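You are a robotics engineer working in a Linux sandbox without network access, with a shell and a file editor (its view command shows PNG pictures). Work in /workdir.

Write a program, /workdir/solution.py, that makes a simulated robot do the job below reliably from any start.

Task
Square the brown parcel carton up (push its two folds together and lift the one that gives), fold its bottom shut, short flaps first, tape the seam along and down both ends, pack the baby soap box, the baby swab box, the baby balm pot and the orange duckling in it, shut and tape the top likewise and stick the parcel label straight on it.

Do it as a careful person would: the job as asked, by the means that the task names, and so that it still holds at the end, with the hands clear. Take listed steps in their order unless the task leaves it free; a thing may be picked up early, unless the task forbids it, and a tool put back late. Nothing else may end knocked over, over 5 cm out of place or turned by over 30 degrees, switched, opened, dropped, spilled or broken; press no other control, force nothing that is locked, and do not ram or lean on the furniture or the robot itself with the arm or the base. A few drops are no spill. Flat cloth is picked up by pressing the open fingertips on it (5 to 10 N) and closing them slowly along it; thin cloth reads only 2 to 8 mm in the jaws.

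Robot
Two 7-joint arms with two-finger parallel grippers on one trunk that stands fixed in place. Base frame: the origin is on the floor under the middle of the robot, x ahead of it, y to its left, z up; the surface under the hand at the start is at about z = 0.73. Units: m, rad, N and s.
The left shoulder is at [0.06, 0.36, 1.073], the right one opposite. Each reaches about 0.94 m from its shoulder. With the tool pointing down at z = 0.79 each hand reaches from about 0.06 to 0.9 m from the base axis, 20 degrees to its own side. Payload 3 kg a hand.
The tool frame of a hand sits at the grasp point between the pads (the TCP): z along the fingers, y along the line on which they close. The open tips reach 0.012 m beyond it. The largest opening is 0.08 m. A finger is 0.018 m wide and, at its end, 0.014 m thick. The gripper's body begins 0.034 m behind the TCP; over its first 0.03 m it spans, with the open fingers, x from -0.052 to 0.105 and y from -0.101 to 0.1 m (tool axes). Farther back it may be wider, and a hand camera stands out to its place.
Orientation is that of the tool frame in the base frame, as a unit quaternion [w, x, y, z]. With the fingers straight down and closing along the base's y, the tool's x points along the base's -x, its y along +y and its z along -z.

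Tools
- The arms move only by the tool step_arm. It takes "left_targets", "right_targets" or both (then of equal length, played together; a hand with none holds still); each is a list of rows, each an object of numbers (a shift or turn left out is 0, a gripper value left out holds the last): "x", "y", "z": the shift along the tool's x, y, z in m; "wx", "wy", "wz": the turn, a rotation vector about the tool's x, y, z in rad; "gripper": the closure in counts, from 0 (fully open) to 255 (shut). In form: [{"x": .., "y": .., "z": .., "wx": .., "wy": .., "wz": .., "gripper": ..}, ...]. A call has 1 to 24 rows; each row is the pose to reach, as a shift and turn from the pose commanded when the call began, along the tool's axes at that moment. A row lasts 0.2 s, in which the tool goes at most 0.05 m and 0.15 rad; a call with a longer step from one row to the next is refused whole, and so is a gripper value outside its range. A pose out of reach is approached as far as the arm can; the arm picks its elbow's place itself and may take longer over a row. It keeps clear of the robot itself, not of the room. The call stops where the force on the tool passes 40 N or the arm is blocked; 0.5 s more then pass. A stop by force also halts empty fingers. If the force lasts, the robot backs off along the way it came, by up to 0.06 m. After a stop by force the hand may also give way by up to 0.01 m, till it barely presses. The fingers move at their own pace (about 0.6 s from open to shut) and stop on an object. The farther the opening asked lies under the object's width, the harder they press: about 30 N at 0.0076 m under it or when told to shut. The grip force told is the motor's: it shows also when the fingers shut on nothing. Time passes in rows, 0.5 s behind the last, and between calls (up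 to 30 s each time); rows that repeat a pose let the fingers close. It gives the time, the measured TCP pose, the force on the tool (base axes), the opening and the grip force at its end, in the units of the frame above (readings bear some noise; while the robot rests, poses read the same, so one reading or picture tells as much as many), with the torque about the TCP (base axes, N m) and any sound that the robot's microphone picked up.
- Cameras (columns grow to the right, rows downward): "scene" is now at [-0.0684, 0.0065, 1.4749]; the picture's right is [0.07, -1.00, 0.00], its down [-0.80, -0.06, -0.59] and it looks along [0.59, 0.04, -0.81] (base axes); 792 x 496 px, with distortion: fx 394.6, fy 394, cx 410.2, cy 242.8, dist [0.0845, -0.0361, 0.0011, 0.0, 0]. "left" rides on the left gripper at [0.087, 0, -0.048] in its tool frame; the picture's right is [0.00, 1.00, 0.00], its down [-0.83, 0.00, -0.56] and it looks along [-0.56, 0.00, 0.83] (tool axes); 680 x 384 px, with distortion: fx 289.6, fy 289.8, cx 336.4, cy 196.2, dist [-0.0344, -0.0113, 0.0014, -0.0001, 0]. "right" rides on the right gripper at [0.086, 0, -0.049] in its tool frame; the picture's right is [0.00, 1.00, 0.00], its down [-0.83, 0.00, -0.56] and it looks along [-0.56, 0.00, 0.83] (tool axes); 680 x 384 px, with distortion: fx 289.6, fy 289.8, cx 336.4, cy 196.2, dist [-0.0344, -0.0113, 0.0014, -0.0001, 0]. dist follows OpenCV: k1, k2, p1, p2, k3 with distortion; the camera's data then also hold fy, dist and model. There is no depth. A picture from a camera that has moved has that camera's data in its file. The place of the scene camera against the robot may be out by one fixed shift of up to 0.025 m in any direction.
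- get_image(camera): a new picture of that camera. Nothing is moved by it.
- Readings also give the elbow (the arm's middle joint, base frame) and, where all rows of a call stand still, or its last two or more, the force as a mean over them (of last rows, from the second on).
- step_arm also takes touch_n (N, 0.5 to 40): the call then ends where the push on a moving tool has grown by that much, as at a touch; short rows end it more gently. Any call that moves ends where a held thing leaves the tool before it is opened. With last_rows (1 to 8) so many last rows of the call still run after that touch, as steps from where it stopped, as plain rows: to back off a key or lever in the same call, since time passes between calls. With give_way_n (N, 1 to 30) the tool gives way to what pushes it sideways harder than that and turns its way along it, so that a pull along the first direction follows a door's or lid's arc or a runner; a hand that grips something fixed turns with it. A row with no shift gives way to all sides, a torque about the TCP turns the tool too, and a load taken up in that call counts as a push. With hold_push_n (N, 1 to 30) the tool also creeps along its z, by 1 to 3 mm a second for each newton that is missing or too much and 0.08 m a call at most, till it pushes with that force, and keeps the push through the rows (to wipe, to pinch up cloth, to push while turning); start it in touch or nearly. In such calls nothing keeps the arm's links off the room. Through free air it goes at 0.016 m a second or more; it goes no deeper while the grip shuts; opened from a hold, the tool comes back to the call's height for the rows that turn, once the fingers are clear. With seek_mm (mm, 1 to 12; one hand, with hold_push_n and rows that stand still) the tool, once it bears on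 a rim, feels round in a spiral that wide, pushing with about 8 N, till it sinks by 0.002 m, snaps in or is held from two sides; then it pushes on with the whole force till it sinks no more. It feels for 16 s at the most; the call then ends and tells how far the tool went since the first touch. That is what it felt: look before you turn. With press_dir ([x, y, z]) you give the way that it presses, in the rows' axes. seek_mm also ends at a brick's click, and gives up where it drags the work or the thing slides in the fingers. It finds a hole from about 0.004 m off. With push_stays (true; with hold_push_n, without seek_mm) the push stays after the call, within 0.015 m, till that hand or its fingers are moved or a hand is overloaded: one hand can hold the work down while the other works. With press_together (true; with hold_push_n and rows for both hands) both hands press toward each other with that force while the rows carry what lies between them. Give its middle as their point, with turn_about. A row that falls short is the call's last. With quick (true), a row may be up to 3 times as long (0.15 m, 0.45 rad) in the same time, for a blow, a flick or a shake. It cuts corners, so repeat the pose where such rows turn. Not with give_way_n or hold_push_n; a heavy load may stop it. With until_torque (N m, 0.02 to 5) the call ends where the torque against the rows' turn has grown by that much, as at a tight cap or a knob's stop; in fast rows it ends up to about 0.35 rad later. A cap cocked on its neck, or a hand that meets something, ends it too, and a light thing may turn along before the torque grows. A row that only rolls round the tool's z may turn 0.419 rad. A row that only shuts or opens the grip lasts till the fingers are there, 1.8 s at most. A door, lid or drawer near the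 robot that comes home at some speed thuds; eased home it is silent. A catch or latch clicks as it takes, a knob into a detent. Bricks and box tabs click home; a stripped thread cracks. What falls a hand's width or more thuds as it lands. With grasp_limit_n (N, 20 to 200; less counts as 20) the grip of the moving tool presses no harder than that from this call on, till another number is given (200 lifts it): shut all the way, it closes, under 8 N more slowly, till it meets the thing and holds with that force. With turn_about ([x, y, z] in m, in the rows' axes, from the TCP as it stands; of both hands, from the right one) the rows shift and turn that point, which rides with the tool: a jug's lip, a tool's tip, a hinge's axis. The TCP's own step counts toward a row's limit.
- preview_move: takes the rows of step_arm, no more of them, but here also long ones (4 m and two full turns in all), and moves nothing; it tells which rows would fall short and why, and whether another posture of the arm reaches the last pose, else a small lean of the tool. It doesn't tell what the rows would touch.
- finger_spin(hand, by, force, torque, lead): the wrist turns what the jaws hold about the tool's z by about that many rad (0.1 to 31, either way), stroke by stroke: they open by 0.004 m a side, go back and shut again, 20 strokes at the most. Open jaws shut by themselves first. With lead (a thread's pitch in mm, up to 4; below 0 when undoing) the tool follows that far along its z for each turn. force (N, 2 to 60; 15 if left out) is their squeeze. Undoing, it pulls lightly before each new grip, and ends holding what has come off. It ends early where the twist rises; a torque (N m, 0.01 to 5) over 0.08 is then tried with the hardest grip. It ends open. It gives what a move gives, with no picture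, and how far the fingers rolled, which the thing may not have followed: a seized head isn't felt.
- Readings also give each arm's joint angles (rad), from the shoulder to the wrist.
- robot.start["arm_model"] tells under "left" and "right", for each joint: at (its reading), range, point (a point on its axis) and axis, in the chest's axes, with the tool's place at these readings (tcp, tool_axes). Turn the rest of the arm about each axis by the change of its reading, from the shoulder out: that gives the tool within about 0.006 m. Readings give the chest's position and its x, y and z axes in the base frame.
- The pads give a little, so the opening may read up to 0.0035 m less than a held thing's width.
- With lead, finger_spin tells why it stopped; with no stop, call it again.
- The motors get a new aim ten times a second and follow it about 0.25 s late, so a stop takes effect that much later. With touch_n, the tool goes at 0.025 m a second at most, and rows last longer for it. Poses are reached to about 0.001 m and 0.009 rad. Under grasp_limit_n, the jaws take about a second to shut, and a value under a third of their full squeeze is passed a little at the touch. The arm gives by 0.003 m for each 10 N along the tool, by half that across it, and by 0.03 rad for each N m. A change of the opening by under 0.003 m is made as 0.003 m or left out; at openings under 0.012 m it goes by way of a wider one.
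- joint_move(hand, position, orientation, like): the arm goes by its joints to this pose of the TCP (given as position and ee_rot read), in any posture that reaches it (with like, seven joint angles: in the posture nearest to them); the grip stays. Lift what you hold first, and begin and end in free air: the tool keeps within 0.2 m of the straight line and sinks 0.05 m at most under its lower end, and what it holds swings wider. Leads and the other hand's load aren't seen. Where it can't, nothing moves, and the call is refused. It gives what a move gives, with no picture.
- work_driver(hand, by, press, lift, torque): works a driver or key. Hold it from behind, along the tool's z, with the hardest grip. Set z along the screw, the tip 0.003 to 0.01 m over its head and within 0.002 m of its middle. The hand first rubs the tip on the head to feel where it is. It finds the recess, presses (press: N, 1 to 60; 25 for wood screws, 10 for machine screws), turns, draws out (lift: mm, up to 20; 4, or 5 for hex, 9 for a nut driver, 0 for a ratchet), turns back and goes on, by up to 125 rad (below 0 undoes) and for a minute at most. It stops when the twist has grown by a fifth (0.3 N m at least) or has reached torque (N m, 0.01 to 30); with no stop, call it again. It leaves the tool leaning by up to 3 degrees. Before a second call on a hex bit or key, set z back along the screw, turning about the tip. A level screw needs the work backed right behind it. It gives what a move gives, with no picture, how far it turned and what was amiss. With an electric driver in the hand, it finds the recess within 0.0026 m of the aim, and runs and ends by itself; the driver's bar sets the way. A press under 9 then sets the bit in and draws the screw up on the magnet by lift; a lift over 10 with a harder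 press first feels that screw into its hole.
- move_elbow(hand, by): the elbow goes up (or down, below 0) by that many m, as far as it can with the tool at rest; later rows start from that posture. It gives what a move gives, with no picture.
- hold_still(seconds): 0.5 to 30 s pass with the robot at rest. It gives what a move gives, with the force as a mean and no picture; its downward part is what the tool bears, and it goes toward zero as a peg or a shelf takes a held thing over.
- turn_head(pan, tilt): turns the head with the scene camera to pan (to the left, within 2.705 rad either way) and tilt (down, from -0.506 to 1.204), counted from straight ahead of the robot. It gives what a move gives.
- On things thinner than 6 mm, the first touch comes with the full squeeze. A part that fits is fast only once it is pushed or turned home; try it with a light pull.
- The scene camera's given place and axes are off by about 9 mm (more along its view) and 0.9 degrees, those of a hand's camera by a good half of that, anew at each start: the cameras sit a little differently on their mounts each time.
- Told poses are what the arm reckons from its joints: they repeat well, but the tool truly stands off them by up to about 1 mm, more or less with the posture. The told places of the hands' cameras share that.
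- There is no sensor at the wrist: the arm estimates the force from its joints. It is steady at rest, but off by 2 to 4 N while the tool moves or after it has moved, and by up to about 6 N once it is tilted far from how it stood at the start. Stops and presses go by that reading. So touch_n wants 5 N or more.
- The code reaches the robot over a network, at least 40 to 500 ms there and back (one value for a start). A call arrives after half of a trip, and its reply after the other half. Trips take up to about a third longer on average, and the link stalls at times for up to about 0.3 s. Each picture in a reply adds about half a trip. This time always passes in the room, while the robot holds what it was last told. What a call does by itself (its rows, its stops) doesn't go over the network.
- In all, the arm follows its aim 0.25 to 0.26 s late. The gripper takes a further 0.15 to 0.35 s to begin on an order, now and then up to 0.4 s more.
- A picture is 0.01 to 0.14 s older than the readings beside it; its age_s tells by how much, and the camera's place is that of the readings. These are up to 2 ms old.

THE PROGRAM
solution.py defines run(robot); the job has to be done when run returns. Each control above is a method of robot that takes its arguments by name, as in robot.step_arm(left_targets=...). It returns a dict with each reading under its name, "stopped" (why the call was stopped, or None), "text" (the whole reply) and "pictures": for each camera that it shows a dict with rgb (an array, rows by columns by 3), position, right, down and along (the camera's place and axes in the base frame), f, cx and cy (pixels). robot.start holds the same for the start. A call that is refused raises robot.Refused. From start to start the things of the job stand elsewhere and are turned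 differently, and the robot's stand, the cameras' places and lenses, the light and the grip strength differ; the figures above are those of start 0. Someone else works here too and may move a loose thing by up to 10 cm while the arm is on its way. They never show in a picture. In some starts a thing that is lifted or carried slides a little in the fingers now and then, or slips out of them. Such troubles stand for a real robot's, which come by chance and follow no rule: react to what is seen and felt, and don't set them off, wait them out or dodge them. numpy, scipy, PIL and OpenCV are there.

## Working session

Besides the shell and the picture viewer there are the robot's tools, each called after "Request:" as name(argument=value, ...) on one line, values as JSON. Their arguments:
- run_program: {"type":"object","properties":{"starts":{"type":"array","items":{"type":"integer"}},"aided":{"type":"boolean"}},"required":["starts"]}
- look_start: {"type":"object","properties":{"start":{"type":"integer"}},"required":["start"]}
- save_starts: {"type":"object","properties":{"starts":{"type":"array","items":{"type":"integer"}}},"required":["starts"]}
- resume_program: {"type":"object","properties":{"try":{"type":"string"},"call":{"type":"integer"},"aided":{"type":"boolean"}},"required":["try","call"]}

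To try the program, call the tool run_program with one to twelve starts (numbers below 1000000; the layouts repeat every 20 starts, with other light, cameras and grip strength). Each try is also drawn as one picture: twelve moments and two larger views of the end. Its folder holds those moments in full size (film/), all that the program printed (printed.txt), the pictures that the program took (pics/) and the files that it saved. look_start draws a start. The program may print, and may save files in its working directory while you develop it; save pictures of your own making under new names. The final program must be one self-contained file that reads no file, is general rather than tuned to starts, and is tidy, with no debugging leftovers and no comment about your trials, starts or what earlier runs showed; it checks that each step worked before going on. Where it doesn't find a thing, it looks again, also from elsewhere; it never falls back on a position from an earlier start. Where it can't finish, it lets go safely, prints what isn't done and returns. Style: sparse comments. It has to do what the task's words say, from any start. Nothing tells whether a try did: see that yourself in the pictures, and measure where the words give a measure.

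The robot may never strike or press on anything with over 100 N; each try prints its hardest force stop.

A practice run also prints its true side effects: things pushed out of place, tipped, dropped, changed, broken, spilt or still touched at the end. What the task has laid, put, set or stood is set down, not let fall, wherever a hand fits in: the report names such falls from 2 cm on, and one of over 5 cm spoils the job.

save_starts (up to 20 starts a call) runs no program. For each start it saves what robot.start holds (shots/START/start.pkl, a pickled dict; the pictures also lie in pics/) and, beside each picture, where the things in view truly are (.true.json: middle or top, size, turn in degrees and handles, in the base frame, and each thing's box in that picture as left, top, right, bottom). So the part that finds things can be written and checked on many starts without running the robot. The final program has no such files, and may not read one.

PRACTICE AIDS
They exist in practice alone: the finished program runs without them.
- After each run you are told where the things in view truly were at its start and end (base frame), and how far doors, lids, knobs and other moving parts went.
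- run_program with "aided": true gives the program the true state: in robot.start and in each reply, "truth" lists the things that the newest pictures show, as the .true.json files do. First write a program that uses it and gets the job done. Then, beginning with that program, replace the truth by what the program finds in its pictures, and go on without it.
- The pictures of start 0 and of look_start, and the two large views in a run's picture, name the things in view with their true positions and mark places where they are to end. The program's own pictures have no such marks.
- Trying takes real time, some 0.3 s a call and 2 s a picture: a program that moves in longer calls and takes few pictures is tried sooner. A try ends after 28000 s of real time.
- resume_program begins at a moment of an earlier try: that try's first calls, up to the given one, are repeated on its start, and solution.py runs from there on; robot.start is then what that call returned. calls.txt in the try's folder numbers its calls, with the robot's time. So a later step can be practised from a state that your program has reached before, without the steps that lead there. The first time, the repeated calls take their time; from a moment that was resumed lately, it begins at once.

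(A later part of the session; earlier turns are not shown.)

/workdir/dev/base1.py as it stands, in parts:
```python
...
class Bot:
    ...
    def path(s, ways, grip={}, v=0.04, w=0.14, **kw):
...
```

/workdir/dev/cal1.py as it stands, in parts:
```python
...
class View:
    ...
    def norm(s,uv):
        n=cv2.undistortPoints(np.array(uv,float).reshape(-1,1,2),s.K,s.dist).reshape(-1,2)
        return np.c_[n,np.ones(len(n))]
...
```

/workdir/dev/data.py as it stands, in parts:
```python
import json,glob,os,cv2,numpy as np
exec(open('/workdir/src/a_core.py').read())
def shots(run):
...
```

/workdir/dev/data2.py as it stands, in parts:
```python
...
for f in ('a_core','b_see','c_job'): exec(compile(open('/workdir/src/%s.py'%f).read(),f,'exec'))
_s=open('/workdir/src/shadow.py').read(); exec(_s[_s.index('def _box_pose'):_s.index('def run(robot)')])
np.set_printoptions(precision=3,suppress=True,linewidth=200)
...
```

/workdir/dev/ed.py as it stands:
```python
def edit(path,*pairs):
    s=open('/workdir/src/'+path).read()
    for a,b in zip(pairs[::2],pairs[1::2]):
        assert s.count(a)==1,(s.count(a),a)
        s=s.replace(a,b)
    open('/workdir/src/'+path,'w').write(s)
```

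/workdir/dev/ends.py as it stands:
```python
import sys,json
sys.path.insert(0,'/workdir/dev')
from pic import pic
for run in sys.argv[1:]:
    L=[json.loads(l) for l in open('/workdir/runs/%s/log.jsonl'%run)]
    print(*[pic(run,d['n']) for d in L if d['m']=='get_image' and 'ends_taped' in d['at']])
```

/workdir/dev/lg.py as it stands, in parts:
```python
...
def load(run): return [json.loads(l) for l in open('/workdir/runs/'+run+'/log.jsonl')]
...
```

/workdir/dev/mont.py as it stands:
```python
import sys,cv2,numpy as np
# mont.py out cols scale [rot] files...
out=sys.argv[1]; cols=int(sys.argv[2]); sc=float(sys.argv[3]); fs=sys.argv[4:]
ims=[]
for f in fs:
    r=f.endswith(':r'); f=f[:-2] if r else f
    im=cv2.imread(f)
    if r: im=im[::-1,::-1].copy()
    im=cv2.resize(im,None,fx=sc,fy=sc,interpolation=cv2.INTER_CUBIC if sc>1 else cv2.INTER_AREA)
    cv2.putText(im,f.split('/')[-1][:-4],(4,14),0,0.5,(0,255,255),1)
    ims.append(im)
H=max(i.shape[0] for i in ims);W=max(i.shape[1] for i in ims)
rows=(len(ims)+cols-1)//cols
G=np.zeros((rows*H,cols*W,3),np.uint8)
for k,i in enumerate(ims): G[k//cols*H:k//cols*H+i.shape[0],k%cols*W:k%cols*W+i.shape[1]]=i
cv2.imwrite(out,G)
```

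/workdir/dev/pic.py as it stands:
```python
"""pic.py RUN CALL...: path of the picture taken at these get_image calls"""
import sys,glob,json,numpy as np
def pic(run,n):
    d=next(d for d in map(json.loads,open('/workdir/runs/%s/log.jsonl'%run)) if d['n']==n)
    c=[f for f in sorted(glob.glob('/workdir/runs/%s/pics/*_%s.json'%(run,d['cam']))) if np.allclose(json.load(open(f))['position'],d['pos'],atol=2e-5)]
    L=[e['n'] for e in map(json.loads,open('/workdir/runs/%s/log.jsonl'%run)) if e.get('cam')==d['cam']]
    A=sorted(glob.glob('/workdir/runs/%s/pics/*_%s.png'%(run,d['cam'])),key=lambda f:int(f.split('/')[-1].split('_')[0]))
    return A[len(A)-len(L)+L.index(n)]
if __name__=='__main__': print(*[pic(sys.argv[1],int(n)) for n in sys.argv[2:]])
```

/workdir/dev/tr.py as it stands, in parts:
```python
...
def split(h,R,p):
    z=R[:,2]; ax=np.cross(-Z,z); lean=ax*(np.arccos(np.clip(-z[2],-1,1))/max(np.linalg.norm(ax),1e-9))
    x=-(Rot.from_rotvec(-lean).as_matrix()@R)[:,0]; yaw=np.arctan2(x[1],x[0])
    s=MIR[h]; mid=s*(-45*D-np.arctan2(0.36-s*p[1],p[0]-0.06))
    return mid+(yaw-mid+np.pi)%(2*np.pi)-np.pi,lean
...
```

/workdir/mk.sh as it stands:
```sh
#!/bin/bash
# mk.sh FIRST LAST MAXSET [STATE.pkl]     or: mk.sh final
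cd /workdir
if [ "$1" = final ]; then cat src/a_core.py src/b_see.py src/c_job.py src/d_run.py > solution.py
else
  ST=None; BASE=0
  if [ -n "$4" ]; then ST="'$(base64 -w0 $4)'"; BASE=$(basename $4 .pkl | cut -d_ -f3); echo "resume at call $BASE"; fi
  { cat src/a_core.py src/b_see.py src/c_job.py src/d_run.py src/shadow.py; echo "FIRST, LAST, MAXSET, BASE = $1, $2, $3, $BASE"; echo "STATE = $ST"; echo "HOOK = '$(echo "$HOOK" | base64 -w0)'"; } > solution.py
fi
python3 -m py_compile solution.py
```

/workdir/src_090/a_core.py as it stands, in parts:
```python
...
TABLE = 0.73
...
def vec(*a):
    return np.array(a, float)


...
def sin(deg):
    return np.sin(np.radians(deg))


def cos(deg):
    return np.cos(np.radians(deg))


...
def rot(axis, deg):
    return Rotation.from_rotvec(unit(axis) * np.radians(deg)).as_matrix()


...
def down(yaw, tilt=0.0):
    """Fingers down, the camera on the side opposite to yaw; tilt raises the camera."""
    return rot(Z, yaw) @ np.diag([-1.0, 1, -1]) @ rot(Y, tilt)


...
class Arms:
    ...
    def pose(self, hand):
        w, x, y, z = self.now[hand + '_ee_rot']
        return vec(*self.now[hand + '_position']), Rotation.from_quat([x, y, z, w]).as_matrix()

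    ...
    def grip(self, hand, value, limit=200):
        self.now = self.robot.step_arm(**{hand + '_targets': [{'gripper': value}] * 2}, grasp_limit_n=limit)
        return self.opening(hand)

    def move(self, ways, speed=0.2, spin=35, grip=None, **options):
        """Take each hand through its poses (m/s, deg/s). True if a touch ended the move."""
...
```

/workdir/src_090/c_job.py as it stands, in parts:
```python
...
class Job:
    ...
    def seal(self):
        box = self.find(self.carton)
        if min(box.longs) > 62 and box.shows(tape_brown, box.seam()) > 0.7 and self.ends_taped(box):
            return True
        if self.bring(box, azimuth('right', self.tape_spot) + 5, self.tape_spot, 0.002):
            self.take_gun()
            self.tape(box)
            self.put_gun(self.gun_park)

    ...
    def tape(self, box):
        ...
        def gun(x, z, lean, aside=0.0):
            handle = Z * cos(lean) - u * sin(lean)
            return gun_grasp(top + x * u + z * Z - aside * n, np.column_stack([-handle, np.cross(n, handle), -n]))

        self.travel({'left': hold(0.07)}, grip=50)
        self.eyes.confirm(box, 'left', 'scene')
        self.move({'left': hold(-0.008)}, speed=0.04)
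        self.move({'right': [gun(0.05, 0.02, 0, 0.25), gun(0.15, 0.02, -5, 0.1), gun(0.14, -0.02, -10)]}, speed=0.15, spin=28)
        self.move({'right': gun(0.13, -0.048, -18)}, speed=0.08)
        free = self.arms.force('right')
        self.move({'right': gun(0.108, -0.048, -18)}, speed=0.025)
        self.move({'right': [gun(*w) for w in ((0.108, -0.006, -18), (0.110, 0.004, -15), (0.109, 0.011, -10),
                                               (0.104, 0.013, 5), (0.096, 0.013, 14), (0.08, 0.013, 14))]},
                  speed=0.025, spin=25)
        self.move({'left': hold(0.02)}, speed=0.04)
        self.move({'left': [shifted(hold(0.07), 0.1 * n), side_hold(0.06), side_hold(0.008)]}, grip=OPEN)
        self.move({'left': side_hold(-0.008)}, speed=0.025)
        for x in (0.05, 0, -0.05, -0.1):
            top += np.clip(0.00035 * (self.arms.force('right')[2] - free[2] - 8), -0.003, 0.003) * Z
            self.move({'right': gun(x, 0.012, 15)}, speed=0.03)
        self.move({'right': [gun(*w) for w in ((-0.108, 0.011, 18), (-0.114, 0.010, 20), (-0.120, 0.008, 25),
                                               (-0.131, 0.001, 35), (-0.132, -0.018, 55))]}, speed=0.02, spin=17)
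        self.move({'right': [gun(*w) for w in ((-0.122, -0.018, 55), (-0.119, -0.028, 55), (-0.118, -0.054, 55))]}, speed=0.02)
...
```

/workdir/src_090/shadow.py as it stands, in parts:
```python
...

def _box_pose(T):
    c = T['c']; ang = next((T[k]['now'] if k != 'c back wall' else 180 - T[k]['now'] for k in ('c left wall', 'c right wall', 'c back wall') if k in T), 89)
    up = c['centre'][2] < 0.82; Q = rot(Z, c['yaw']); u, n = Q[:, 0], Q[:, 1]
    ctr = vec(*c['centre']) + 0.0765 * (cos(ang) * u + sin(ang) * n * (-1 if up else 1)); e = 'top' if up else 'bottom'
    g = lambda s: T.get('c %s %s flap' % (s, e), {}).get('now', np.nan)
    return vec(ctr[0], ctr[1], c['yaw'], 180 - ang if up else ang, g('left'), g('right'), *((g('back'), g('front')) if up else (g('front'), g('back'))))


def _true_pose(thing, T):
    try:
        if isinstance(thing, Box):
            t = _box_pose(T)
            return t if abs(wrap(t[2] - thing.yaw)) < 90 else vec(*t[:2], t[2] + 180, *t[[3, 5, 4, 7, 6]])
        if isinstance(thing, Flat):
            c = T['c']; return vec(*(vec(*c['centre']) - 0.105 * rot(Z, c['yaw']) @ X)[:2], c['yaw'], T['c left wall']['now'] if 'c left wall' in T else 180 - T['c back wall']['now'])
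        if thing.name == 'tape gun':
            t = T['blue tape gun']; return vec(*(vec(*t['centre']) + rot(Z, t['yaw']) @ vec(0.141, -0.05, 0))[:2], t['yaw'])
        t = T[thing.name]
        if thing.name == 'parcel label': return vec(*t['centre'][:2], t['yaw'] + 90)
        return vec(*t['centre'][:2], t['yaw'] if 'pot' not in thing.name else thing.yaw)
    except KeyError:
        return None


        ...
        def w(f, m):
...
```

View /tmp/e1.png

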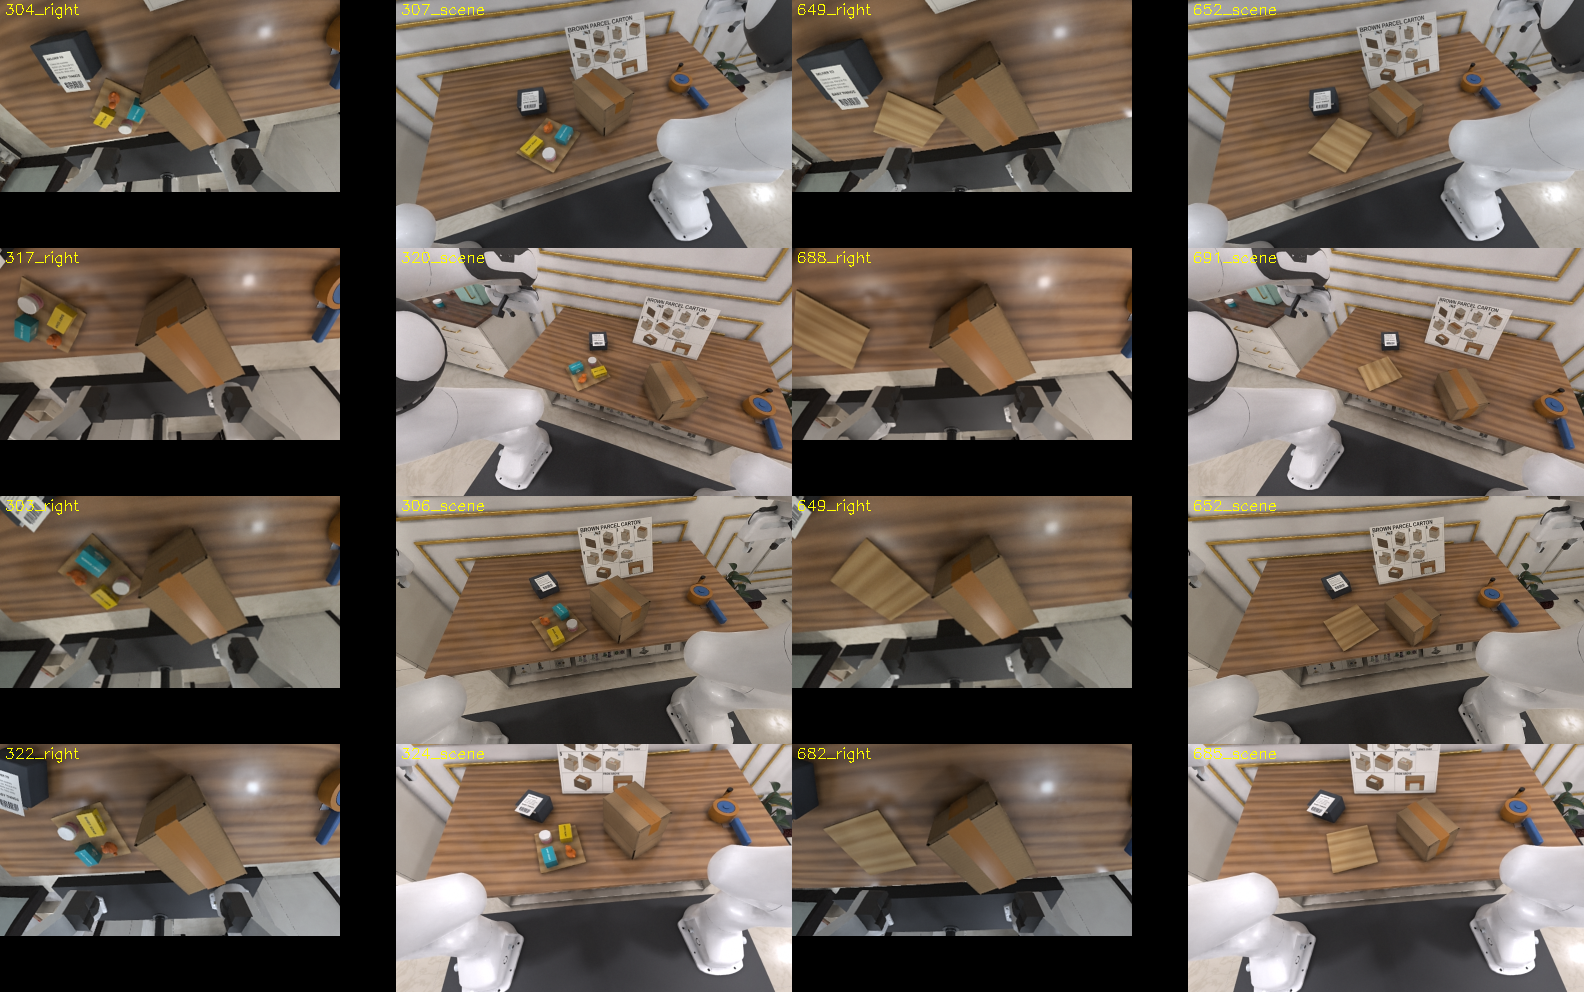

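```bash
cd /workdir; cat > /tmp/z.py <<'E'
import cv2,numpy as np
R='/workdir/runs/090_start%s/pics/%s.png'
it=[(81,'304_right',(260,50,440,220)),(81,'649_right',(260,50,440,220)),(95,'303_right',(260,50,440,220)),(98,'682_right',(260,50,440,220)),
(98,'322_right',(260,50,440,220)),(94,'317_right',(260,50,440,220)),(94,'320_scene',(520,250,640,363)),(94,'691_scene',(490,250,610,363))]
o=[]
for s,n,(a,b,c,d) in it:
    im=cv2.imread(R%(s,n))[b:d,a:c]; im=cv2.resize(im,(400,380),interpolation=cv2.INTER_CUBIC); im=np.uint8(255*(im/255.)**0.6); cv2.putText(im,'%s %s'%(s,n),(4,14),0,.5,(0,255,255),1); o.append(im)
cv2.imwrite('/tmp/e2.png',np.vstack([np.hstack(o[:4]),np.hstack(o[4:])]))
E
python3 /tmp/z.py
```

```text
(no output)
```

View /tmp/e2.png

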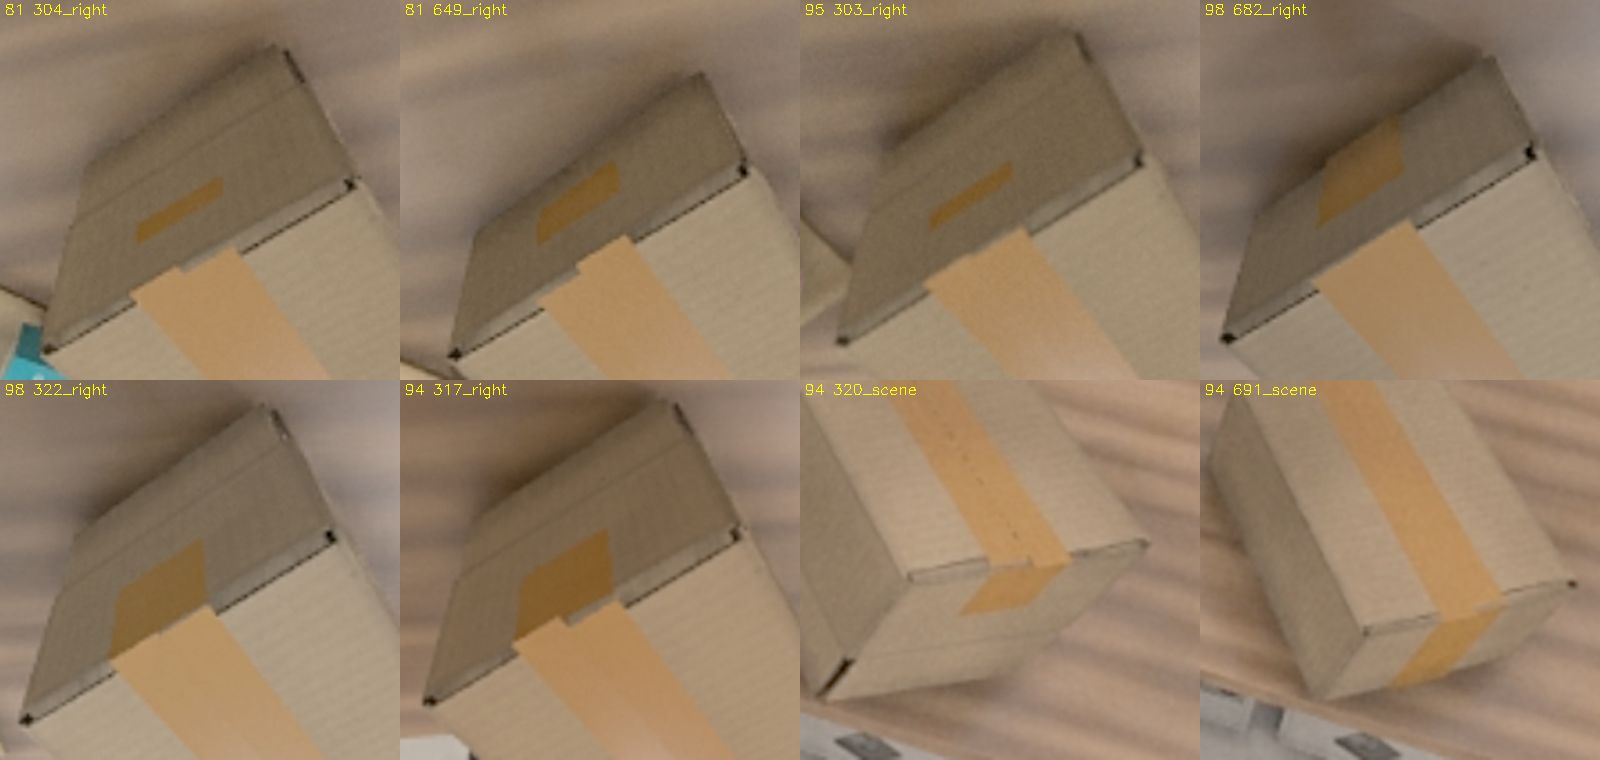

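```bash
cd /workdir; cat > dev/tp.py <<'E'
"""tp.py RUNGLOB: the taping passes in the carton's true frame"""
import sys,glob,json
src=open('/workdir/src/a_core.py').read(); exec(src)
sh=open('/workdir/src/shadow.py').read(); exec(sh[sh.index('def _box_pose'):sh.index('def _true_pose')])
N=int(sys.argv[1])
for d in [d for p in sys.argv[2:] for d in sorted(glob.glob('/workdir/runs/'+p))]:
    L=[json.loads(l) for l in open(d+'/log.jsonl')]; T={}; k=0; o=[]
    for e in L:
        T.update(e['T']); fn=e['at'].split('>')[-1]
        if not fn.startswith('tape:') or e['m']!='step_arm':
            if fn.startswith('put_gun') and o: print(d.split('/')[-1][4:],*o,sep=' | '); o=[];k=0
            continue
        k+=1
        b=_box_pose(T); u=rot(Z,b[2])@X; u*=np.sign(u[0]); n=np.cross(Z,u); top=vec(b[0],b[1],TABLE+(0.1135 if T['c']['centre'][2]<0.82 else 0.1865)+0.002)
        p,q,_,op,F=e['tool']['right']; R=Rotation.from_quat(q[1:]+q[:1]).as_matrix()@down(0,-18).T; r=vec(*p)-R@vec(-0.181,0.033,0)
        if k==1: b0=top
        if np.linalg.norm(r-top)<0.17 and len(o)<N:
            if not o: F0=vec(*F)
            o.append('%d r %.1f %.1f %.1f F %.0f %.0f c %.1f%s'%(e['n'],(r-top)@u*1e3,(r-top)@n*1e3,(r-top)[2]*1e3,(F-F0)@u,(F-F0)[2],(top-b0)@u*1e3,'' if 'c' in e['T'] else '?'))
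E
python3 dev/tp.py 4 '090_*' | cut -c1-250
```

```text
start81 | 232 r 140.2 -4.0 -20.3 F 0 0 c 0.0 | 233 r 130.0 -4.6 -47.8 F 1 0 c 0.0 | 234 r 112.1 -3.7 -49.4 F 6 0 c 0.4 | 235 r 109.1 -3.5 10.2 F 4 -0 c -0.5
start81 | 563 r 141.3 -1.6 -20.5 F 0 0 c 0.0 | 564 r 130.8 -1.4 -47.6 F 1 0 c 0.0 | 565 r 113.3 -0.6 -49.2 F 6 -2 c 0.0 | 566 r 110.5 -1.3 10.2 F 4 -2 c 0.0
start88 | 213 r 140.2 -2.9 -19.8 F 0 0 c -0.4 | 214 r 130.4 -2.3 -48.2 F -0 1 c -0.4 | 215 r 116.6 -2.9 -50.2 F 7 1 c -0.8 | 216 r 111.1 -3.5 10.2 F 5 1 c -0.8
start88 | 558 r 142.0 -0.4 -19.7 F 0 0 c 0.0 | 559 r 131.2 -0.2 -47.9 F 2 -0 c 0.0 | 560 r 116.2 0.5 -49.3 F 8 0 c -0.5 | 561 r 113.4 1.5 10.4 F 6 0 c -1.4
start89 | 213 r 141.3 -0.9 -19.9 F 0 0 c -0.5 | 214 r 130.8 0.4 -47.9 F 0 0 c -0.5 | 215 r 117.3 -0.7 -50.0 F 8 2 c -1.0 | 216 r 110.7 -0.6 10.2 F 5 0 c -0.1
start89 | 563 r 140.3 -0.1 -20.3 F 0 0 c 0.0 | 564 r 129.6 -1.2 -48.1 F 1 2 c 0.0 | 565 r 116.5 -1.3 -49.5 F 7 0 c -0.9 | 566 r 112.2 -0.9 10.0 F 7 1 c -1.4
start93 | 231 r 141.1 -3.9 -19.2 F 0 0 c -0.9 | 232 r 131.6 -2.7 -48.2 F 2 2 c -0.9 | 233 r 115.6 -3.4 -49.5 F 9 1 c -0.6 | 234 r 111.1 -3.5 11.0 F 6 0 c -0.6
start93 | 578 r 140.6 -1.8 -20.6 F 0 0 c 0.0 | 579 r 131.3 -1.1 -48.7 F 2 1 c 0.0 | 580 r 115.0 -1.4 -49.0 F 8 0 c 0.0 | 581 r 111.0 -1.2 10.4 F 7 1 c 0.0
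start94 | 245 r 141.5 -2.7 -20.5 F 0 0 c 0.0 | 246 r 131.6 -1.9 -48.7 F 0 -1 c 0.0 | 247 r 118.4 -1.3 -49.6 F 10 -1 c -1.1 | 248 r 111.9 -0.9 10.2 F 7 0 c -1.1
start94 | 602 r 141.8 -1.8 -20.5 F 0 0 c 0.0 | 603 r 131.2 -1.4 -48.1 F 1 1 c 0.0 | 604 r 117.7 -1.6 -50.2 F 9 -1 c 0.0 | 605 r 112.4 -0.7 9.6 F 6 1 c -0.4
start95 | 231 r 140.5 -3.6 -20.7 F 0 0 c 0.0 | 232 r 129.2 -3.6 -47.7 F -3 -0 c 0.0 | 233 r 113.5 -3.1 -48.8 F 4 0 c 0.1 | 234 r 110.0 -4.1 10.5 F 4 0 c -0.7
start95 | 561 r 140.6 -1.5 -20.5 F 0 0 c 0.0 | 562 r 130.4 0.2 -48.4 F -1 -0 c 0.0 | 563 r 113.6 -1.1 -49.4 F 4 -1 c 0.0 | 564 r 110.0 -0.7 10.3 F 3 -0 c 0.0
start96 | 231 r 140.5 0.9 -20.2 F 0 0 c -0.5 | 232 r 130.2 0.9 -47.6 F -0 1 c 0.0 | 233 r 118.5 1.6 -49.9 F 8 0 c -0.2 | 234 r 110.7 1.3 10.4 F 6 -1 c -0.2
start96 | 707 r 139.5 -0.5 -19.8 F 0 0 c 0.0 | 708 r 130.0 -1.5 -47.1 F -1 1 c 0.0 | 709 r 116.7 -1.5 -49.1 F 8 1 c 0.0 | 710 r 112.6 -0.8 10.7 F 7 1 c -1.4
start98 | 250 r 141.9 0.3 -19.9 F 0 0 c 0.0 | 251 r 133.0 -0.2 -48.6 F -2 -0 c 0.0 | 252 r 114.4 -0.2 -49.4 F 5 2 c 0.1 | 253 r 111.4 -0.6 10.2 F 5 1 c 0.1
start98 | 596 r 141.5 -0.7 -20.5 F 0 0 c 0.0 | 597 r 133.1 -0.3 -49.6 F -0 -2 c 0.0 | 598 r 114.4 -0.3 -50.1 F 6 -0 c 0.0 | 599 r 111.1 0.1 9.7 F 5 1 c 0.0
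```

```bash
cd /workdir; python3 dev/tp.py 30 '090_*' '087_start6[3467]' '087_start7*' | awk -F'|' '{print $1, $4, "|", $(NF-7), "|", $(NF-6), "|", $(NF-5), "|", $(NF-4)}' | cut -c1-250; python3 dev/tp.py 30 '090_start81' | head -1 | tr '|' '\n'
```

```text
start81   234 r 112.1 -3.7 -49.4 F 6 0 c 0.4  |  241 r 3.7 -0.8 14.3 F 4 10 c -3.2  |  242 r -46.2 -0.1 14.4 F 4 8 c -3.2  |  243 r -96.8 1.2 14.2 F 4 8 c -3.2  |  244 r -126.1 2.2 2.0 F 3 -0 c -3.2 
start81   565 r 113.3 -0.6 -49.2 F 6 -2 c 0.0  |  572 r 2.7 0.7 13.0 F 2 7 c -0.9  |  573 r -46.4 0.9 13.1 F 3 11 c -0.9  |  574 r -97.1 1.5 13.2 F 2 6 c -0.9  |  575 r -126.9 2.0 2.5 F 1 -1 c -0.9 
start88   215 r 116.6 -2.9 -50.2 F 7 1 c -0.8  |  221 r 52.3 -3.2 14.0 F 0 10 c -2.6  |  222 r 3.1 -2.6 13.9 F 1 8 c -2.6  |  223 r -46.4 -2.6 13.9 F 2 8 c -2.6  |  224 r -96.1 -2.0 13.8 F 1 12 c -2.6 
start88   560 r 116.2 0.5 -49.3 F 8 0 c -0.5  |  566 r 51.1 2.3 13.8 F 3 9 c -0.0  |  567 r 2.8 0.3 13.8 F 3 10 c -0.0  |  568 r -48.1 -0.2 13.8 F 2 7 c -0.0  |  569 r -98.8 -1.0 13.8 F 3 9 c -0.0 
start89   215 r 117.3 -0.7 -50.0 F 8 2 c -1.0  |  222 r 3.5 -0.7 13.1 F 2 10 c -2.7  |  223 r -46.3 -0.6 13.0 F 2 8 c -2.7  |  224 r -95.8 -0.6 13.1 F 2 8 c -2.7  |  225 r -126.0 0.4 1.8 F 2 -0 c -2.7 
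start89   565 r 116.5 -1.3 -49.5 F 7 0 c -0.9  |  571 r 50.7 -0.2 12.6 F 1 10 c -0.9  |  572 r 3.2 -0.7 12.3 F 3 9 c -0.9  |  573 r -46.9 -0.8 12.4 F 4 10 c -0.9  |  574 r -97.8 -1.5 12.4 F 3 10 c -0.9 
start93   233 r 115.6 -3.4 -49.5 F 9 1 c -0.6  |  239 r 53.2 -1.7 13.3 F 4 11 c -1.2  |  240 r 2.7 -1.2 13.3 F 3 10 c -1.2  |  241 r -47.8 0.5 13.3 F 5 8 c -1.2  |  242 r -96.5 1.2 13.3 F 3 12 c -1.2 
start93   580 r 115.0 -1.4 -49.0 F 8 0 c 0.0  |  586 r 51.4 -0.2 11.9 F 4 8 c 0.5  |  587 r 1.3 0.1 11.7 F 3 8 c 0.5  |  588 r -47.6 -1.1 11.8 F 5 12 c 0.5  |  589 r -98.5 -1.4 11.6 F 4 10 c 0.5 
start94   247 r 118.4 -1.3 -49.6 F 10 -1 c -1.1  |  254 r 4.7 0.6 13.3 F 3 7 c -3.3  |  255 r -44.2 0.2 13.5 F 4 10 c -3.3  |  256 r -95.0 -0.5 13.5 F 5 7 c -3.3  |  257 r -124.6 -1.7 2.3 F 3 -1 c -3.3 
start94   604 r 117.7 -1.6 -50.2 F 9 -1 c 0.0  |  610 r 51.1 0.0 12.2 F 2 9 c 1.0  |  611 r 0.4 -1.1 12.4 F 2 9 c 1.0  |  612 r -49.2 -1.0 12.5 F 2 11 c 1.0  |  613 r -100.2 -1.5 12.3 F 1 8 c 1.0 
start95   233 r 113.5 -3.1 -48.8 F 4 0 c 0.1  |  239 r 50.0 -2.5 14.1 F 2 8 c -0.8  |  240 r 0.7 -1.7 14.1 F 0 8 c -0.8  |  241 r -49.0 -1.0 14.1 F 3 9 c -0.8  |  242 r -99.3 0.1 14.0 F 0 8 c -0.8 
start95   563 r 113.6 -1.1 -49.4 F 4 -1 c 0.0  |  569 r 51.9 -2.5 13.1 F 1 9 c -0.9  |  570 r 1.9 -2.0 12.9 F 2 12 c -0.9  |  571 r -49.4 -1.7 13.0 F 2 7 c -0.9  |  572 r -99.4 -1.4 13.0 F 2 6 c -0.9 
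start96   233 r 118.5 1.6 -49.9 F 8 0 c -0.2  |  239 r 54.2 1.1 13.9 F 3 10 c -2.4  |  240 r 4.0 1.4 14.0 F 3 11 c -2.4  |  241 r -45.4 1.1 14.1 F 2 11 c -2.4  |  242 r -97.1 1.6 14.0 F 3 8 c -2.4 
start96   709 r 116.7 -1.5 -49.1 F 8 1 c 0.0  |  715 r 52.6 0.1 13.4 F 2 10 c -0.9  |  716 r 3.3 0.5 13.4 F 1 11 c -0.9  |  717 r -47.9 0.3 13.3 F 2 7 c -0.9  |  718 r -96.8 0.2 13.0 F 3 11 c -0.9 
start98   252 r 114.4 -0.2 -49.4 F 5 2 c 0.1  |  258 r 52.5 -0.5 14.2 F 1 8 c -0.1  |  259 r 2.6 -0.9 14.4 F 1 5 c -0.1  |  260 r -46.4 -0.9 14.3 F 1 12 c -0.1  |  261 r -97.0 -1.0 14.6 F 1 9 c -0.1 
start98   598 r 114.4 -0.3 -50.1 F 6 -0 c 0.0  |  605 r 2.4 -0.7 13.7 F 2 6 c -0.9  |  606 r -47.1 -0.5 13.8 F 2 8 c -0.9  |  607 r -97.5 0.7 13.7 F 1 6 c -0.9  |  608 r -126.1 2.0 2.3 F 1 -0 c -0.9 
start63   215 r 116.9 -2.1 -49.3 F 7 1 c 0.3  |  222 r 2.7 -1.5 12.3 F 1 9 c 0.0  |  223 r -47.5 -0.8 12.5 F 2 8 c 0.0  |  224 r -98.3 -0.5 12.3 F 2 8 c 0.0  |  225 r -127.6 0.4 0.2 F 1 -0 c 0.0 
start63   589 r 117.6 -1.3 -49.2 F 7 3 c 0.0  |  596 r 3.5 -0.5 13.5 F 1 8 c -1.4  |  597 r -44.7 -0.3 13.7 F 2 12 c -1.4  |  598 r -95.8 0.0 13.3 F 2 10 c -1.4  |  599 r -125.5 1.1 3.0 F 0 0 c -1.4 
start64   228 r 119.0 -0.2 -50.5 F 9 1 c -0.6  |  234 r 56.6 -1.7 12.7 F 4 10 c -1.7  |  235 r 6.0 -2.2 12.7 F 5 10 c -1.7  |  236 r -43.8 -2.5 12.8 F 3 10 c -1.7  |  237 r -94.3 -2.4 12.9 F 4 9 c -1.7 
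start64   561 r 117.6 0.8 -49.7 F 8 -0 c 0.0  |  567 r 52.5 1.7 12.9 F 3 10 c 0.5  |  568 r 2.2 1.1 13.0 F 2 9 c 0.5  |  569 r -47.2 1.0 12.7 F 3 9 c 0.5  |  570 r -98.0 0.6 13.0 F 2 10 c 0.5 
start66   215 r 118.9 -1.1 -49.6 F 8 1 c -0.6  |  221 r 52.8 -1.6 13.3 F 2 12 c 0.1  |  222 r 0.7 -1.3 13.2 F 1 6 c 0.1  |  223 r -48.0 -1.7 13.4 F 2 10 c 0.1  |  224 r -99.4 -2.1 13.4 F 1 6 c 0.1 
start66   548 r 117.0 1.5 -50.3 F 9 1 c -0.5  |  555 r 3.6 -1.8 12.2 F 2 11 c -1.4  |  556 r -47.5 -2.1 12.1 F 1 8 c -1.2  |  557 r -97.1 -3.1 12.1 F 3 8 c -1.2  |  558 r -127.2 -1.4 1.1 F 2 1 c -1.2 
start67   215 r 115.1 0.9 -50.2 F 4 -0 c -1.0  |  222 r 4.8 -0.7 13.7 F 1 9 c -3.4  |  223 r -46.5 0.1 14.0 F 1 5 c -3.4  |  224 r -96.7 -0.3 13.8 F 0 6 c -3.4  |  225 r -125.5 -0.6 1.6 F -1 -1 c -3.4 
start67   549 r 114.6 -0.7 -49.9 F 5 0 c 0.0  |  555 r 51.8 -0.1 12.8 F 1 9 c -0.9  |  556 r 2.8 0.4 12.8 F 2 11 c -0.9  |  557 r -48.8 1.4 12.7 F 1 8 c -0.9  |  558 r -98.8 2.1 12.6 F 0 9 c -0.9 
start70   228 r 114.8 -5.1 -49.3 F 5 0 c -0.3  |  235 r 4.0 -4.1 14.4 F 0 10 c -2.1  |  236 r -47.1 -2.7 14.4 F 2 7 c -2.1  |  237 r -96.2 -1.5 14.4 F 1 9 c -2.1  |  238 r -124.7 0.9 2.2 F -0 -1 c -2.5 
start70   572 r 115.1 -1.6 -49.5 F 7 -1 c 0.0  |  578 r 53.1 -1.3 12.5 F 3 6 c 0.4  |  579 r 3.4 -1.2 12.3 F 1 8 c 0.4  |  580 r -46.6 -2.1 12.5 F 2 8 c 0.4  |  581 r -97.9 -2.9 12.3 F 1 6 c 0.4 
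start71   215 r 112.7 -2.4 -49.1 F 4 0 c 0.0  |  221 r 51.5 -1.6 12.8 F 1 11 c -0.1  |  222 r 0.6 -1.7 13.0 F 0 6 c -0.1  |  223 r -47.4 -1.9 12.7 F 2 11 c -0.1  |  224 r -98.8 -1.3 13.2 F 1 8 c -0.1 
start71   561 r 111.8 -2.2 -49.1 F 4 -0 c 0.0  |  568 r 2.5 -2.9 12.9 F 1 9 c -0.9  |  569 r -47.6 -2.3 13.0 F 1 9 c -0.9  |  570 r -98.8 -1.6 13.0 F 2 9 c -0.9  |  571 r -128.0 -1.6 1.2 F -1 0 c -0.9 
start81 
 232 r 140.2 -4.0 -20.3 F 0 0 c 0.0 
 233 r 130.0 -4.6 -47.8 F 1 0 c 0.0 
 234 r 112.1 -3.7 -49.4 F 6 0 c 0.4 
 235 r 109.1 -3.5 10.2 F 4 -0 c -0.5 
 236 r 77.8 -4.4 14.6 F 3 5 c -0.2 
 237 r 80.6 -3.7 14.5 F 2 8 c -2.8 
 238 r 80.8 -3.9 14.6 F 1 7 c -2.8 
 239 r 81.2 -3.7 14.6 F 1 7 c -3.2 
 240 r 53.8 -2.2 14.3 F 3 10 c -3.2 
 241 r 3.7 -0.8 14.3 F 4 10 c -3.2 
 242 r -46.2 -0.1 14.4 F 4 8 c -3.2 
 243 r -96.8 1.2 14.2 F 4 8 c -3.2 
 244 r -126.1 2.2 2.0 F 3 -0 c -3.2 
 245 r -130.4 2.1 -18.4 F 1 1 c -2.3 
 246 r -117.6 1.7 -55.3 F -2 3 c -3.2 
 247 r -152.8 3.3 -35.2 F 1 0 c -2.3 
 248 r -166.7 4.5 32.8 F 1 -1 c -2.3
```

```bash
cd /workdir; python3 dev/tp.py 30 '090_*' '087_start6[3467]' '087_start7*' | python3 -c "
import sys
for l in sys.stdin:
    p=l.strip().split(' | '); w=[x.split() for x in p[1:]]
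    far=w[2]; near=min(w[6:],key=lambda x:float(x[4])+0.2*abs(float(x[2])+118)); k=w.index(near)
    print(p[0],'far',far[2],'F',far[6],' near',' / '.join(' '.join(x[2:8]) for x in w[k-1:k+1]))
"; python3 dev/mont.py /tmp/e1.png 4 0.5 $(python3 dev/ends.py 090_start88 090_start89 090_start93 090_start96)
```

```text
start81 far 112.1 F 6  near -130.4 2.1 -18.4 F 1 1 / -117.6 1.7 -55.3 F -2 3
start81 far 113.3 F 6  near -131.3 2.4 -18.2 F 1 -0 / -119.4 2.3 -55.8 F -5 2
start88 far 116.6 F 7  near -130.5 -0.6 -18.9 F 0 2 / -122.1 0.9 -57.4 F -8 2
start88 far 116.2 F 8  near -132.5 -0.9 -18.6 F 1 1 / -122.7 0.2 -56.7 F -6 3
start89 far 117.3 F 8  near -129.7 -0.0 -19.1 F 2 1 / -121.1 0.4 -57.1 F -6 3
start89 far 116.5 F 7  near -132.5 -0.1 -20.8 F 1 -0 / -123.3 0.5 -58.9 F -5 2
start93 far 115.6 F 9  near -130.0 1.6 -19.9 F 4 3 / -119.3 3.0 -58.5 F -3 4
start93 far 115.0 F 8  near -132.3 -1.8 -20.1 F 2 0 / -122.4 -0.5 -58.3 F -3 2
start94 far 118.4 F 10  near -128.0 -2.2 -18.1 F 2 2 / -122.2 1.5 -57.0 F -6 3
start94 far 117.7 F 9  near -133.2 -2.3 -19.6 F 2 1 / -123.5 0.1 -57.5 F -6 4
start95 far 113.5 F 4  near -131.6 0.2 -17.0 F 1 1 / -119.5 0.9 -54.4 F -4 1
start95 far 113.6 F 4  near -131.3 -0.4 -18.7 F -0 -2 / -120.4 -0.3 -56.7 F -4 1
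start96 far 118.5 F 8  near -130.1 1.5 -18.3 F 2 1 / -121.5 0.7 -56.4 F -6 4
start96 far 116.7 F 8  near -131.5 0.9 -19.5 F -0 2 / -123.3 2.4 -57.7 F -8 5
start98 far 114.4 F 5  near -129.7 0.3 -18.1 F -0 -1 / -119.4 0.7 -55.1 F -6 2
start98 far 114.4 F 6  near -130.1 1.5 -18.6 F -0 -0 / -118.9 2.4 -54.7 F -5 2
start63 far 116.9 F 7  near -131.6 -1.3 -19.8 F 0 -0 / -120.8 -1.4 -57.1 F -5 1
start63 far 117.6 F 7  near -129.3 0.9 -17.3 F 1 2 / -120.5 2.5 -54.8 F -8 6
start64 far 119.0 F 9  near -128.6 -2.7 -20.8 F 2 0 / -122.4 0.4 -59.0 F -7 4
start64 far 117.6 F 8  near -132.0 -0.3 -20.8 F 0 0 / -121.7 1.1 -58.9 F -8 4
start66 far 118.9 F 8  near -131.2 -1.6 -19.3 F 0 0 / -121.9 -1.8 -57.6 F -5 1
start66 far 117.0 F 9  near -129.8 -2.1 -19.1 F 0 1 / -120.9 -0.0 -56.4 F -6 2
start67 far 115.1 F 4  near -129.0 0.6 -18.8 F 1 -2 / -117.8 0.3 -56.0 F -3 -0
start67 far 114.6 F 5  near -131.7 2.1 -20.3 F 0 1 / -119.8 2.6 -57.4 F -5 3
start70 far 114.8 F 5  near -128.6 0.1 -18.6 F 1 -1 / -118.8 0.3 -57.0 F -4 -2
start70 far 115.1 F 7  near -131.9 -2.9 -20.1 F 1 -2 / -121.2 -2.0 -58.3 F -8 3
start71 far 112.7 F 4  near -131.7 -1.9 -18.7 F 1 -0 / -119.0 -2.6 -55.6 F -1 1
start71 far 111.8 F 4  near -131.6 -0.0 -19.6 F 0 -1 / -119.4 0.1 -57.4 F -3 0
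```

```bash
cd /workdir; cat > /tmp/g.py <<'E'
import sys,glob,json
exec(open('/workdir/src/a_core.py').read())
np.set_printoptions(precision=1,suppress=True)
for run,n in (('090_start81',234),('090_start81',565),('090_start95',233),('090_start98',598),('087_start71',215),('090_start94',247),('090_start96',233),('087_start64',228),('090_start88',215)):
    L={e['n']:e for e in map(json.loads,open('/workdir/runs/%s/log.jsonl'%run))}
    o=[]
    for k in (n-9,n-1,n,n+1,n+7,n+12):
        e=L[k]; p,q,_,op,F=e['tool']['right']; R=Rotation.from_quat(q[1:]+q[:1]).as_matrix()@down(0,-18).T
        t=e['T'].get('blue tape gun')
        o.append('%.1f %s'%(op*1e3,(R.T@(vec(*t['centre'])-p)*1e3).round().astype(int) if t else '-'))
    print(run,*o,sep=' | ')
E
python3 /tmp/g.py; grep -m3 -n -i 'grip' runs/090_start81/calls.txt | cut -c1-300
```

```text
090_start81 | 22.1 [41 17 -1] | 22.1 [41 17 -1] | 22.9 [40 20  0] | 22.3 [41 19  0] | 22.1 [42 17  1] | 22.7 [43 16  0]
090_start81 | 22.1 [40 17  0] | 22.1 [41 17 -1] | 22.9 [40 20 -1] | 22.5 [41 19 -1] | 22.1 [41 18 -1] | 22.5 [42 16  0]
090_start95 | 21.9 [41 18  0] | 21.9 [41 18  0] | 22.8 [41 19  1] | 22.3 [42 18  0] | 21.9 [42 17  0] | 22.3 [42 16  1]
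090_start98 | 22.0 [42 19 -2] | 22.0 [40 17 -3] | 22.5 [40 18 -3] | 22.3 [41 18 -3] | 22.0 [41 17 -2] | 22.5 [43 16 -2]
087_start71 | 22.1 [39 17  1] | 22.1 [38 18  1] | 22.7 [38 19  1] | 22.4 [39 19  1] | 22.1 [40 18  1] | 22.4 [41 16  2]
090_start94 | 22.0 [40 17 -1] | 22.0 [40 18  0] | 22.2 [40 18  0] | 22.0 [40 17  0] | 22.0 [40 18  0] | 22.0 [40 17  0]
090_start96 | 22.1 [40 18  0] | 22.1 [41 17  0] | 22.1 [41 18  0] | 22.1 [40 17  0] | 22.1 [41 18  0] | 22.1 [41 17  0]
087_start64 | 22.1 [40 17  0] | 22.1 [39 17  0] | 22.3 [40 18  0] | 22.1 [40 17  0] | 22.1 [41 18  0] | 22.1 [40 17  0]
090_start88 | 22.0 [40 18  1] | 22.0 [40 17  1] | 22.4 [41 19  1] | 22.0 [41 18  1] | 22.0 [41 18  1] | 22.0 [41 17  1]
```

```bash
cd /workdir; ls runs/090_start81/state_4* runs/090_start81/state_12* runs/087_start71/state_4*; cat dev/ed.py; python3 - <<'E'
import sys; sys.path.insert(0,'dev')
from ed import edit
edit('c_job.py', """        self.move({'right': [gun(*w) for w in ((0.108, -0.006, -18), (0.110, 0.004, -15), (0.109, 0.011, -10),
                                               (0.104, 0.013, 5), (0.096, 0.013, 14), (0.08, 0.013, 14))]},
                  speed=0.025, spin=25)
""", """        # In a weak grip the gun gives instead of the arm, and presses only while it is pushed ever farther in.
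        more = np.interp((self.arms.pose('right')[0] - self.arms.aim['right'][0]) @ u, (0.003, 0.007), (0.009, 0.002))
        print('   more', more, (self.arms.pose('right')[0] - self.arms.aim['right'][0]) @ u)
        self.move({'right': [gun(*w) for w in ((0.108 - more, -0.006, -18), (0.110 - more, 0.004, -15), (0.109 - more / 2, 0.011, -10),
                                               (0.104, 0.013, 5), (0.096, 0.013, 14), (0.08, 0.013, 14))]},
                  speed=0.025, spin=25)
""")
E
```

```text
runs/087_start71/state_4_178.pkl
runs/087_start71/state_4_188.pkl
runs/087_start71/state_4_237.pkl
runs/090_start81/state_12_527.pkl
runs/090_start81/state_12_538.pkl
runs/090_start81/state_12_587.pkl
runs/090_start81/state_4_178.pkl
runs/090_start81/state_4_189.pkl
runs/090_start81/state_4_207.pkl
runs/090_start81/state_4_256.pkl
def edit(path,*pairs):
    s=open('/workdir/src/'+path).read()
    for a,b in zip(pairs[::2],pairs[1::2]):
        assert s.count(a)==1,(s.count(a),a)
        s=s.replace(a,b)
    open('/workdir/src/'+path,'w').write(s)
```

```bash
cd /workdir; ./mk.sh 4 4 2 runs/090_start81/state_4_207.pkl
```

```text
resume at call 207
```

Request:
resume_program(try="090_start81", call=207, aided=true)

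```text
start 81: the program ran to its end; ended at 608 s after 65 calls; force stops 0; side effects: none; picture: runs/091_start81/film.png
truly, at the start (base frame, m): brown parcel carton middle [0.42, -0.332, 0.732], turned -24.0 degrees; baby soap box middle [0.4, 0.111, 0.754], turned -51.0 degrees; brown parcel carton inside top [0.4, -0.378, 0.808], turned -24.0 degrees; baby swab box middle [0.413, -0.027, 0.759], turned -41.0 degrees; baby balm pot middle [0.337, 0.049, 0.758], turned -135.0 degrees; orange duckling middle [0.475, 0.035, 0.761], turned 155.0 degrees; parcel label middle [0.617, 0.084, 0.805], turned -96.0 degrees; brown parcel carton back bottom flap middle [0.52, -0.479, 0.741], turned to 0.0 degrees (shut 90.0, open 0.0); brown parcel carton front bottom flap middle [0.382, -0.418, 0.732], turned to 0.0 degrees (shut 90.0, open 0.0); blue tape gun middle [0.422, -0.579, 0.759], turned -1.0 degrees; brown parcel carton left bottom flap middle [0.357, -0.402, 0.738], turned to 0.0 degrees (shut 90.0, open 0.0); gift board middle [0.408, 0.042, 0.734], turned -135.0 degrees; brown parcel carton back wall middle [0.558, -0.393, 0.741], turned to 178.0 degrees (shut 90.0, open 0.0); brown parcel carton left wall middle [0.393, -0.32, 0.738], turned to 2.0 degrees (shut 90.0, open 0.0); label feeder middle [0.642, 0.081, 0.767], turned -96.0 degrees; brown parcel carton back top flap middle [0.595, -0.307, 0.741], turned to 0.0 degrees (shut 90.0, open 0.0)
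truly, at the end (base frame, m): brown parcel carton middle [0.405, -0.175, 0.861], turned -157.0 degrees; baby soap box middle [0.4, 0.111, 0.754], turned -51.0 degrees; brown parcel carton inside top [0.434, -0.246, 0.911], turned -157.0 degrees; baby swab box middle [0.413, -0.027, 0.759], turned -41.0 degrees; baby balm pot middle [0.337, 0.049, 0.758], turned -135.0 degrees; orange duckling middle [0.475, 0.035, 0.761], turned 155.0 degrees; parcel label middle [0.617, 0.084, 0.805], turned -96.0 degrees; blue tape gun middle [0.509, -0.695, 0.759], turned 0.0 degrees; brown parcel carton back bottom flap middle [0.443, -0.284, 0.917], turned to 89.8 degrees (shut 90.0, open 0.0); brown parcel carton back wall middle [0.458, -0.32, 0.861], turned to 92.6 degrees (shut 90.0, open 0.0); brown parcel carton right bottom flap middle [0.369, -0.275, 0.913], turned to 90.0 degrees (shut 90.0, open 0.0); brown parcel carton right wall middle [0.333, -0.289, 0.861], turned to 87.4 degrees (shut 90.0, open 0.0)
truly, parts that move: brown parcel carton back bottom flap turns from 90 (shut) to 0 (open) degrees: 0 at the start, -13.3 to 90.3 on the way, 89.8 at the end; brown parcel carton front bottom flap turns from 90 (shut) to 0 (open) degrees: 0 at the start, -0.2 to 90.3 on the way, 90.3 at the end; brown parcel carton left bottom flap turns from 90 (shut) to 0 (open) degrees: 0 at the start, 0 to 112.5 on the way, 90 at the end; brown parcel carton back wall turns from 90 (shut) to 0 (open) degrees: 178 at the start, 45 to 178 on the way, 92.6 at the end; brown parcel carton left wall turns from 90 (shut) to 0 (open) degrees: 2 at the start, 2 to 135 on the way, 87.4 at the end; brown parcel carton back top flap turns from 90 (shut) to 0 (open) degrees: 0 at the start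, -0.3 to 2.6 on the way, 1 at the end; brown parcel carton left top flap turns from 90 (shut) to 0 (open) degrees: 0 at the start, -1.4 to 0.4 on the way, -1.3 at the end; brown parcel carton front top flap turns from 90 (shut) to 0 (open) degrees: 0 at the start, -0.2 to 1.9 on the way, 1 at the end
   more 0.009 0.0014802194471579024
   ends [np.float64(1.0), np.float64(0.05555555555555555)]
done 4 call 272 t=608
```

```bash
cd /workdir; cat > dev/ez.py <<'E'
"""ez.py RUN...: zoomed pictures of the tape's ends"""
import sys,json,glob,cv2,numpy as np
sys.path.insert(0,'/workdir/dev')
from pic import pic
o=[]
for run in [d.split('/')[-1] for p in sys.argv[1:] for d in sorted(glob.glob('/workdir/runs/'+p))]:
    L=[json.loads(l) for l in open('/workdir/runs/%s/log.jsonl'%run)]; T={}
    for d in L:
        T.update(d['T'])
        if d['m']=='get_image' and 'ends_taped' in d['at']:
            f=pic(run,d['n']); J=json.load(open(f[:-3]+'json')); c=T['c']; y=np.radians(c['yaw']); u=np.array([np.cos(y),np.sin(y),0]); n=np.array([-u[1],u[0],0]); up=c['centre'][2]<0.82
            m=np.array(c['centre'])+0.0765*n*(-1 if up else 1)+[0,0,0.03]; e=np.array(J['position']); m=m+0.108*u*np.sign((e-m)@u)
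            q=np.array([J['right'],J['down'],J['along']])@(m-e); px=np.array([J['cx'],J['cy']])+J['f']*q[:2]/q[2]; h=int(0.085*J['f']/q[2])
            im=cv2.getRectSubPix(cv2.imread(f),(2*h,2*h),tuple(map(float,px))); im=cv2.resize(im,(200,200),interpolation=cv2.INTER_CUBIC); im=np.uint8(255*(im/255.)**0.65)
            cv2.putText(im,'%s %d'%(run[9:],d['n']),(4,14),0,.5,(0,255,255),1); o.append(im)
C=min(8,len(o)); o+=[o[0]*0]*(-len(o)%C)
cv2.imwrite('/tmp/ez.png',np.vstack([np.hstack(o[i:i+C]) for i in range(0,len(o),C)]))
E
python3 dev/ez.py '091_*'; python3 -c "
import cv2; cv2.imwrite('/tmp/ez.png',cv2.resize(cv2.imread('/tmp/ez.png'),None,fx=2,fy=2))"; python3 dev/tp.py 30 '091_*' | tr '|' '\n'
```

```text
start81 
 232 r 140.6 -3.8 -20.3 F 0 0 c 0.0 
 233 r 129.8 -4.1 -48.0 F 0 1 c 0.0 
 234 r 113.2 -3.6 -49.7 F 5 1 c 0.4 
 235 r 105.8 -3.1 11.3 F 4 -1 c 0.4 
 236 r 86.0 -4.1 15.9 F 6 6 c -0.5 
 237 r 142.2 -9.6 13.1 F 0 2 c -63.3 
 238 r 142.1 -9.4 13.2 F 0 1 c -63.3 
 239 r 142.4 -8.5 13.3 F 1 0 c -63.7 
 240 r 114.7 -7.7 9.3 F 3 1 c -63.7 
 241 r 71.0 -5.6 9.8 F 5 8 c -63.6 
 242 r 16.3 -4.3 8.3 F 4 9 c -63.3 
 243 r -31.9 -2.8 8.1 F 2 11 c -63.3 
 244 r -62.2 -0.5 -2.1 F 2 8 c -63.3 
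 245 r -65.5 -0.9 -19.6 F 1 8 c -63.3 
 246 r -49.4 1.9 -53.2 F -1 11 c -63.7 
 247 r -84.4 3.8 -37.5 F -2 13 c -63.7 
 248 r -104.5 2.3 25.6 F -0 0 c -63.7 
 249 r -106.5 1.5 34.1 F -0 -0 c -63.7 
 250 r -107.0 0.7 33.9 F -0 -1 c -63.3 
 251 r -107.1 0.7 33.9 F -0 1 c -63.3
```

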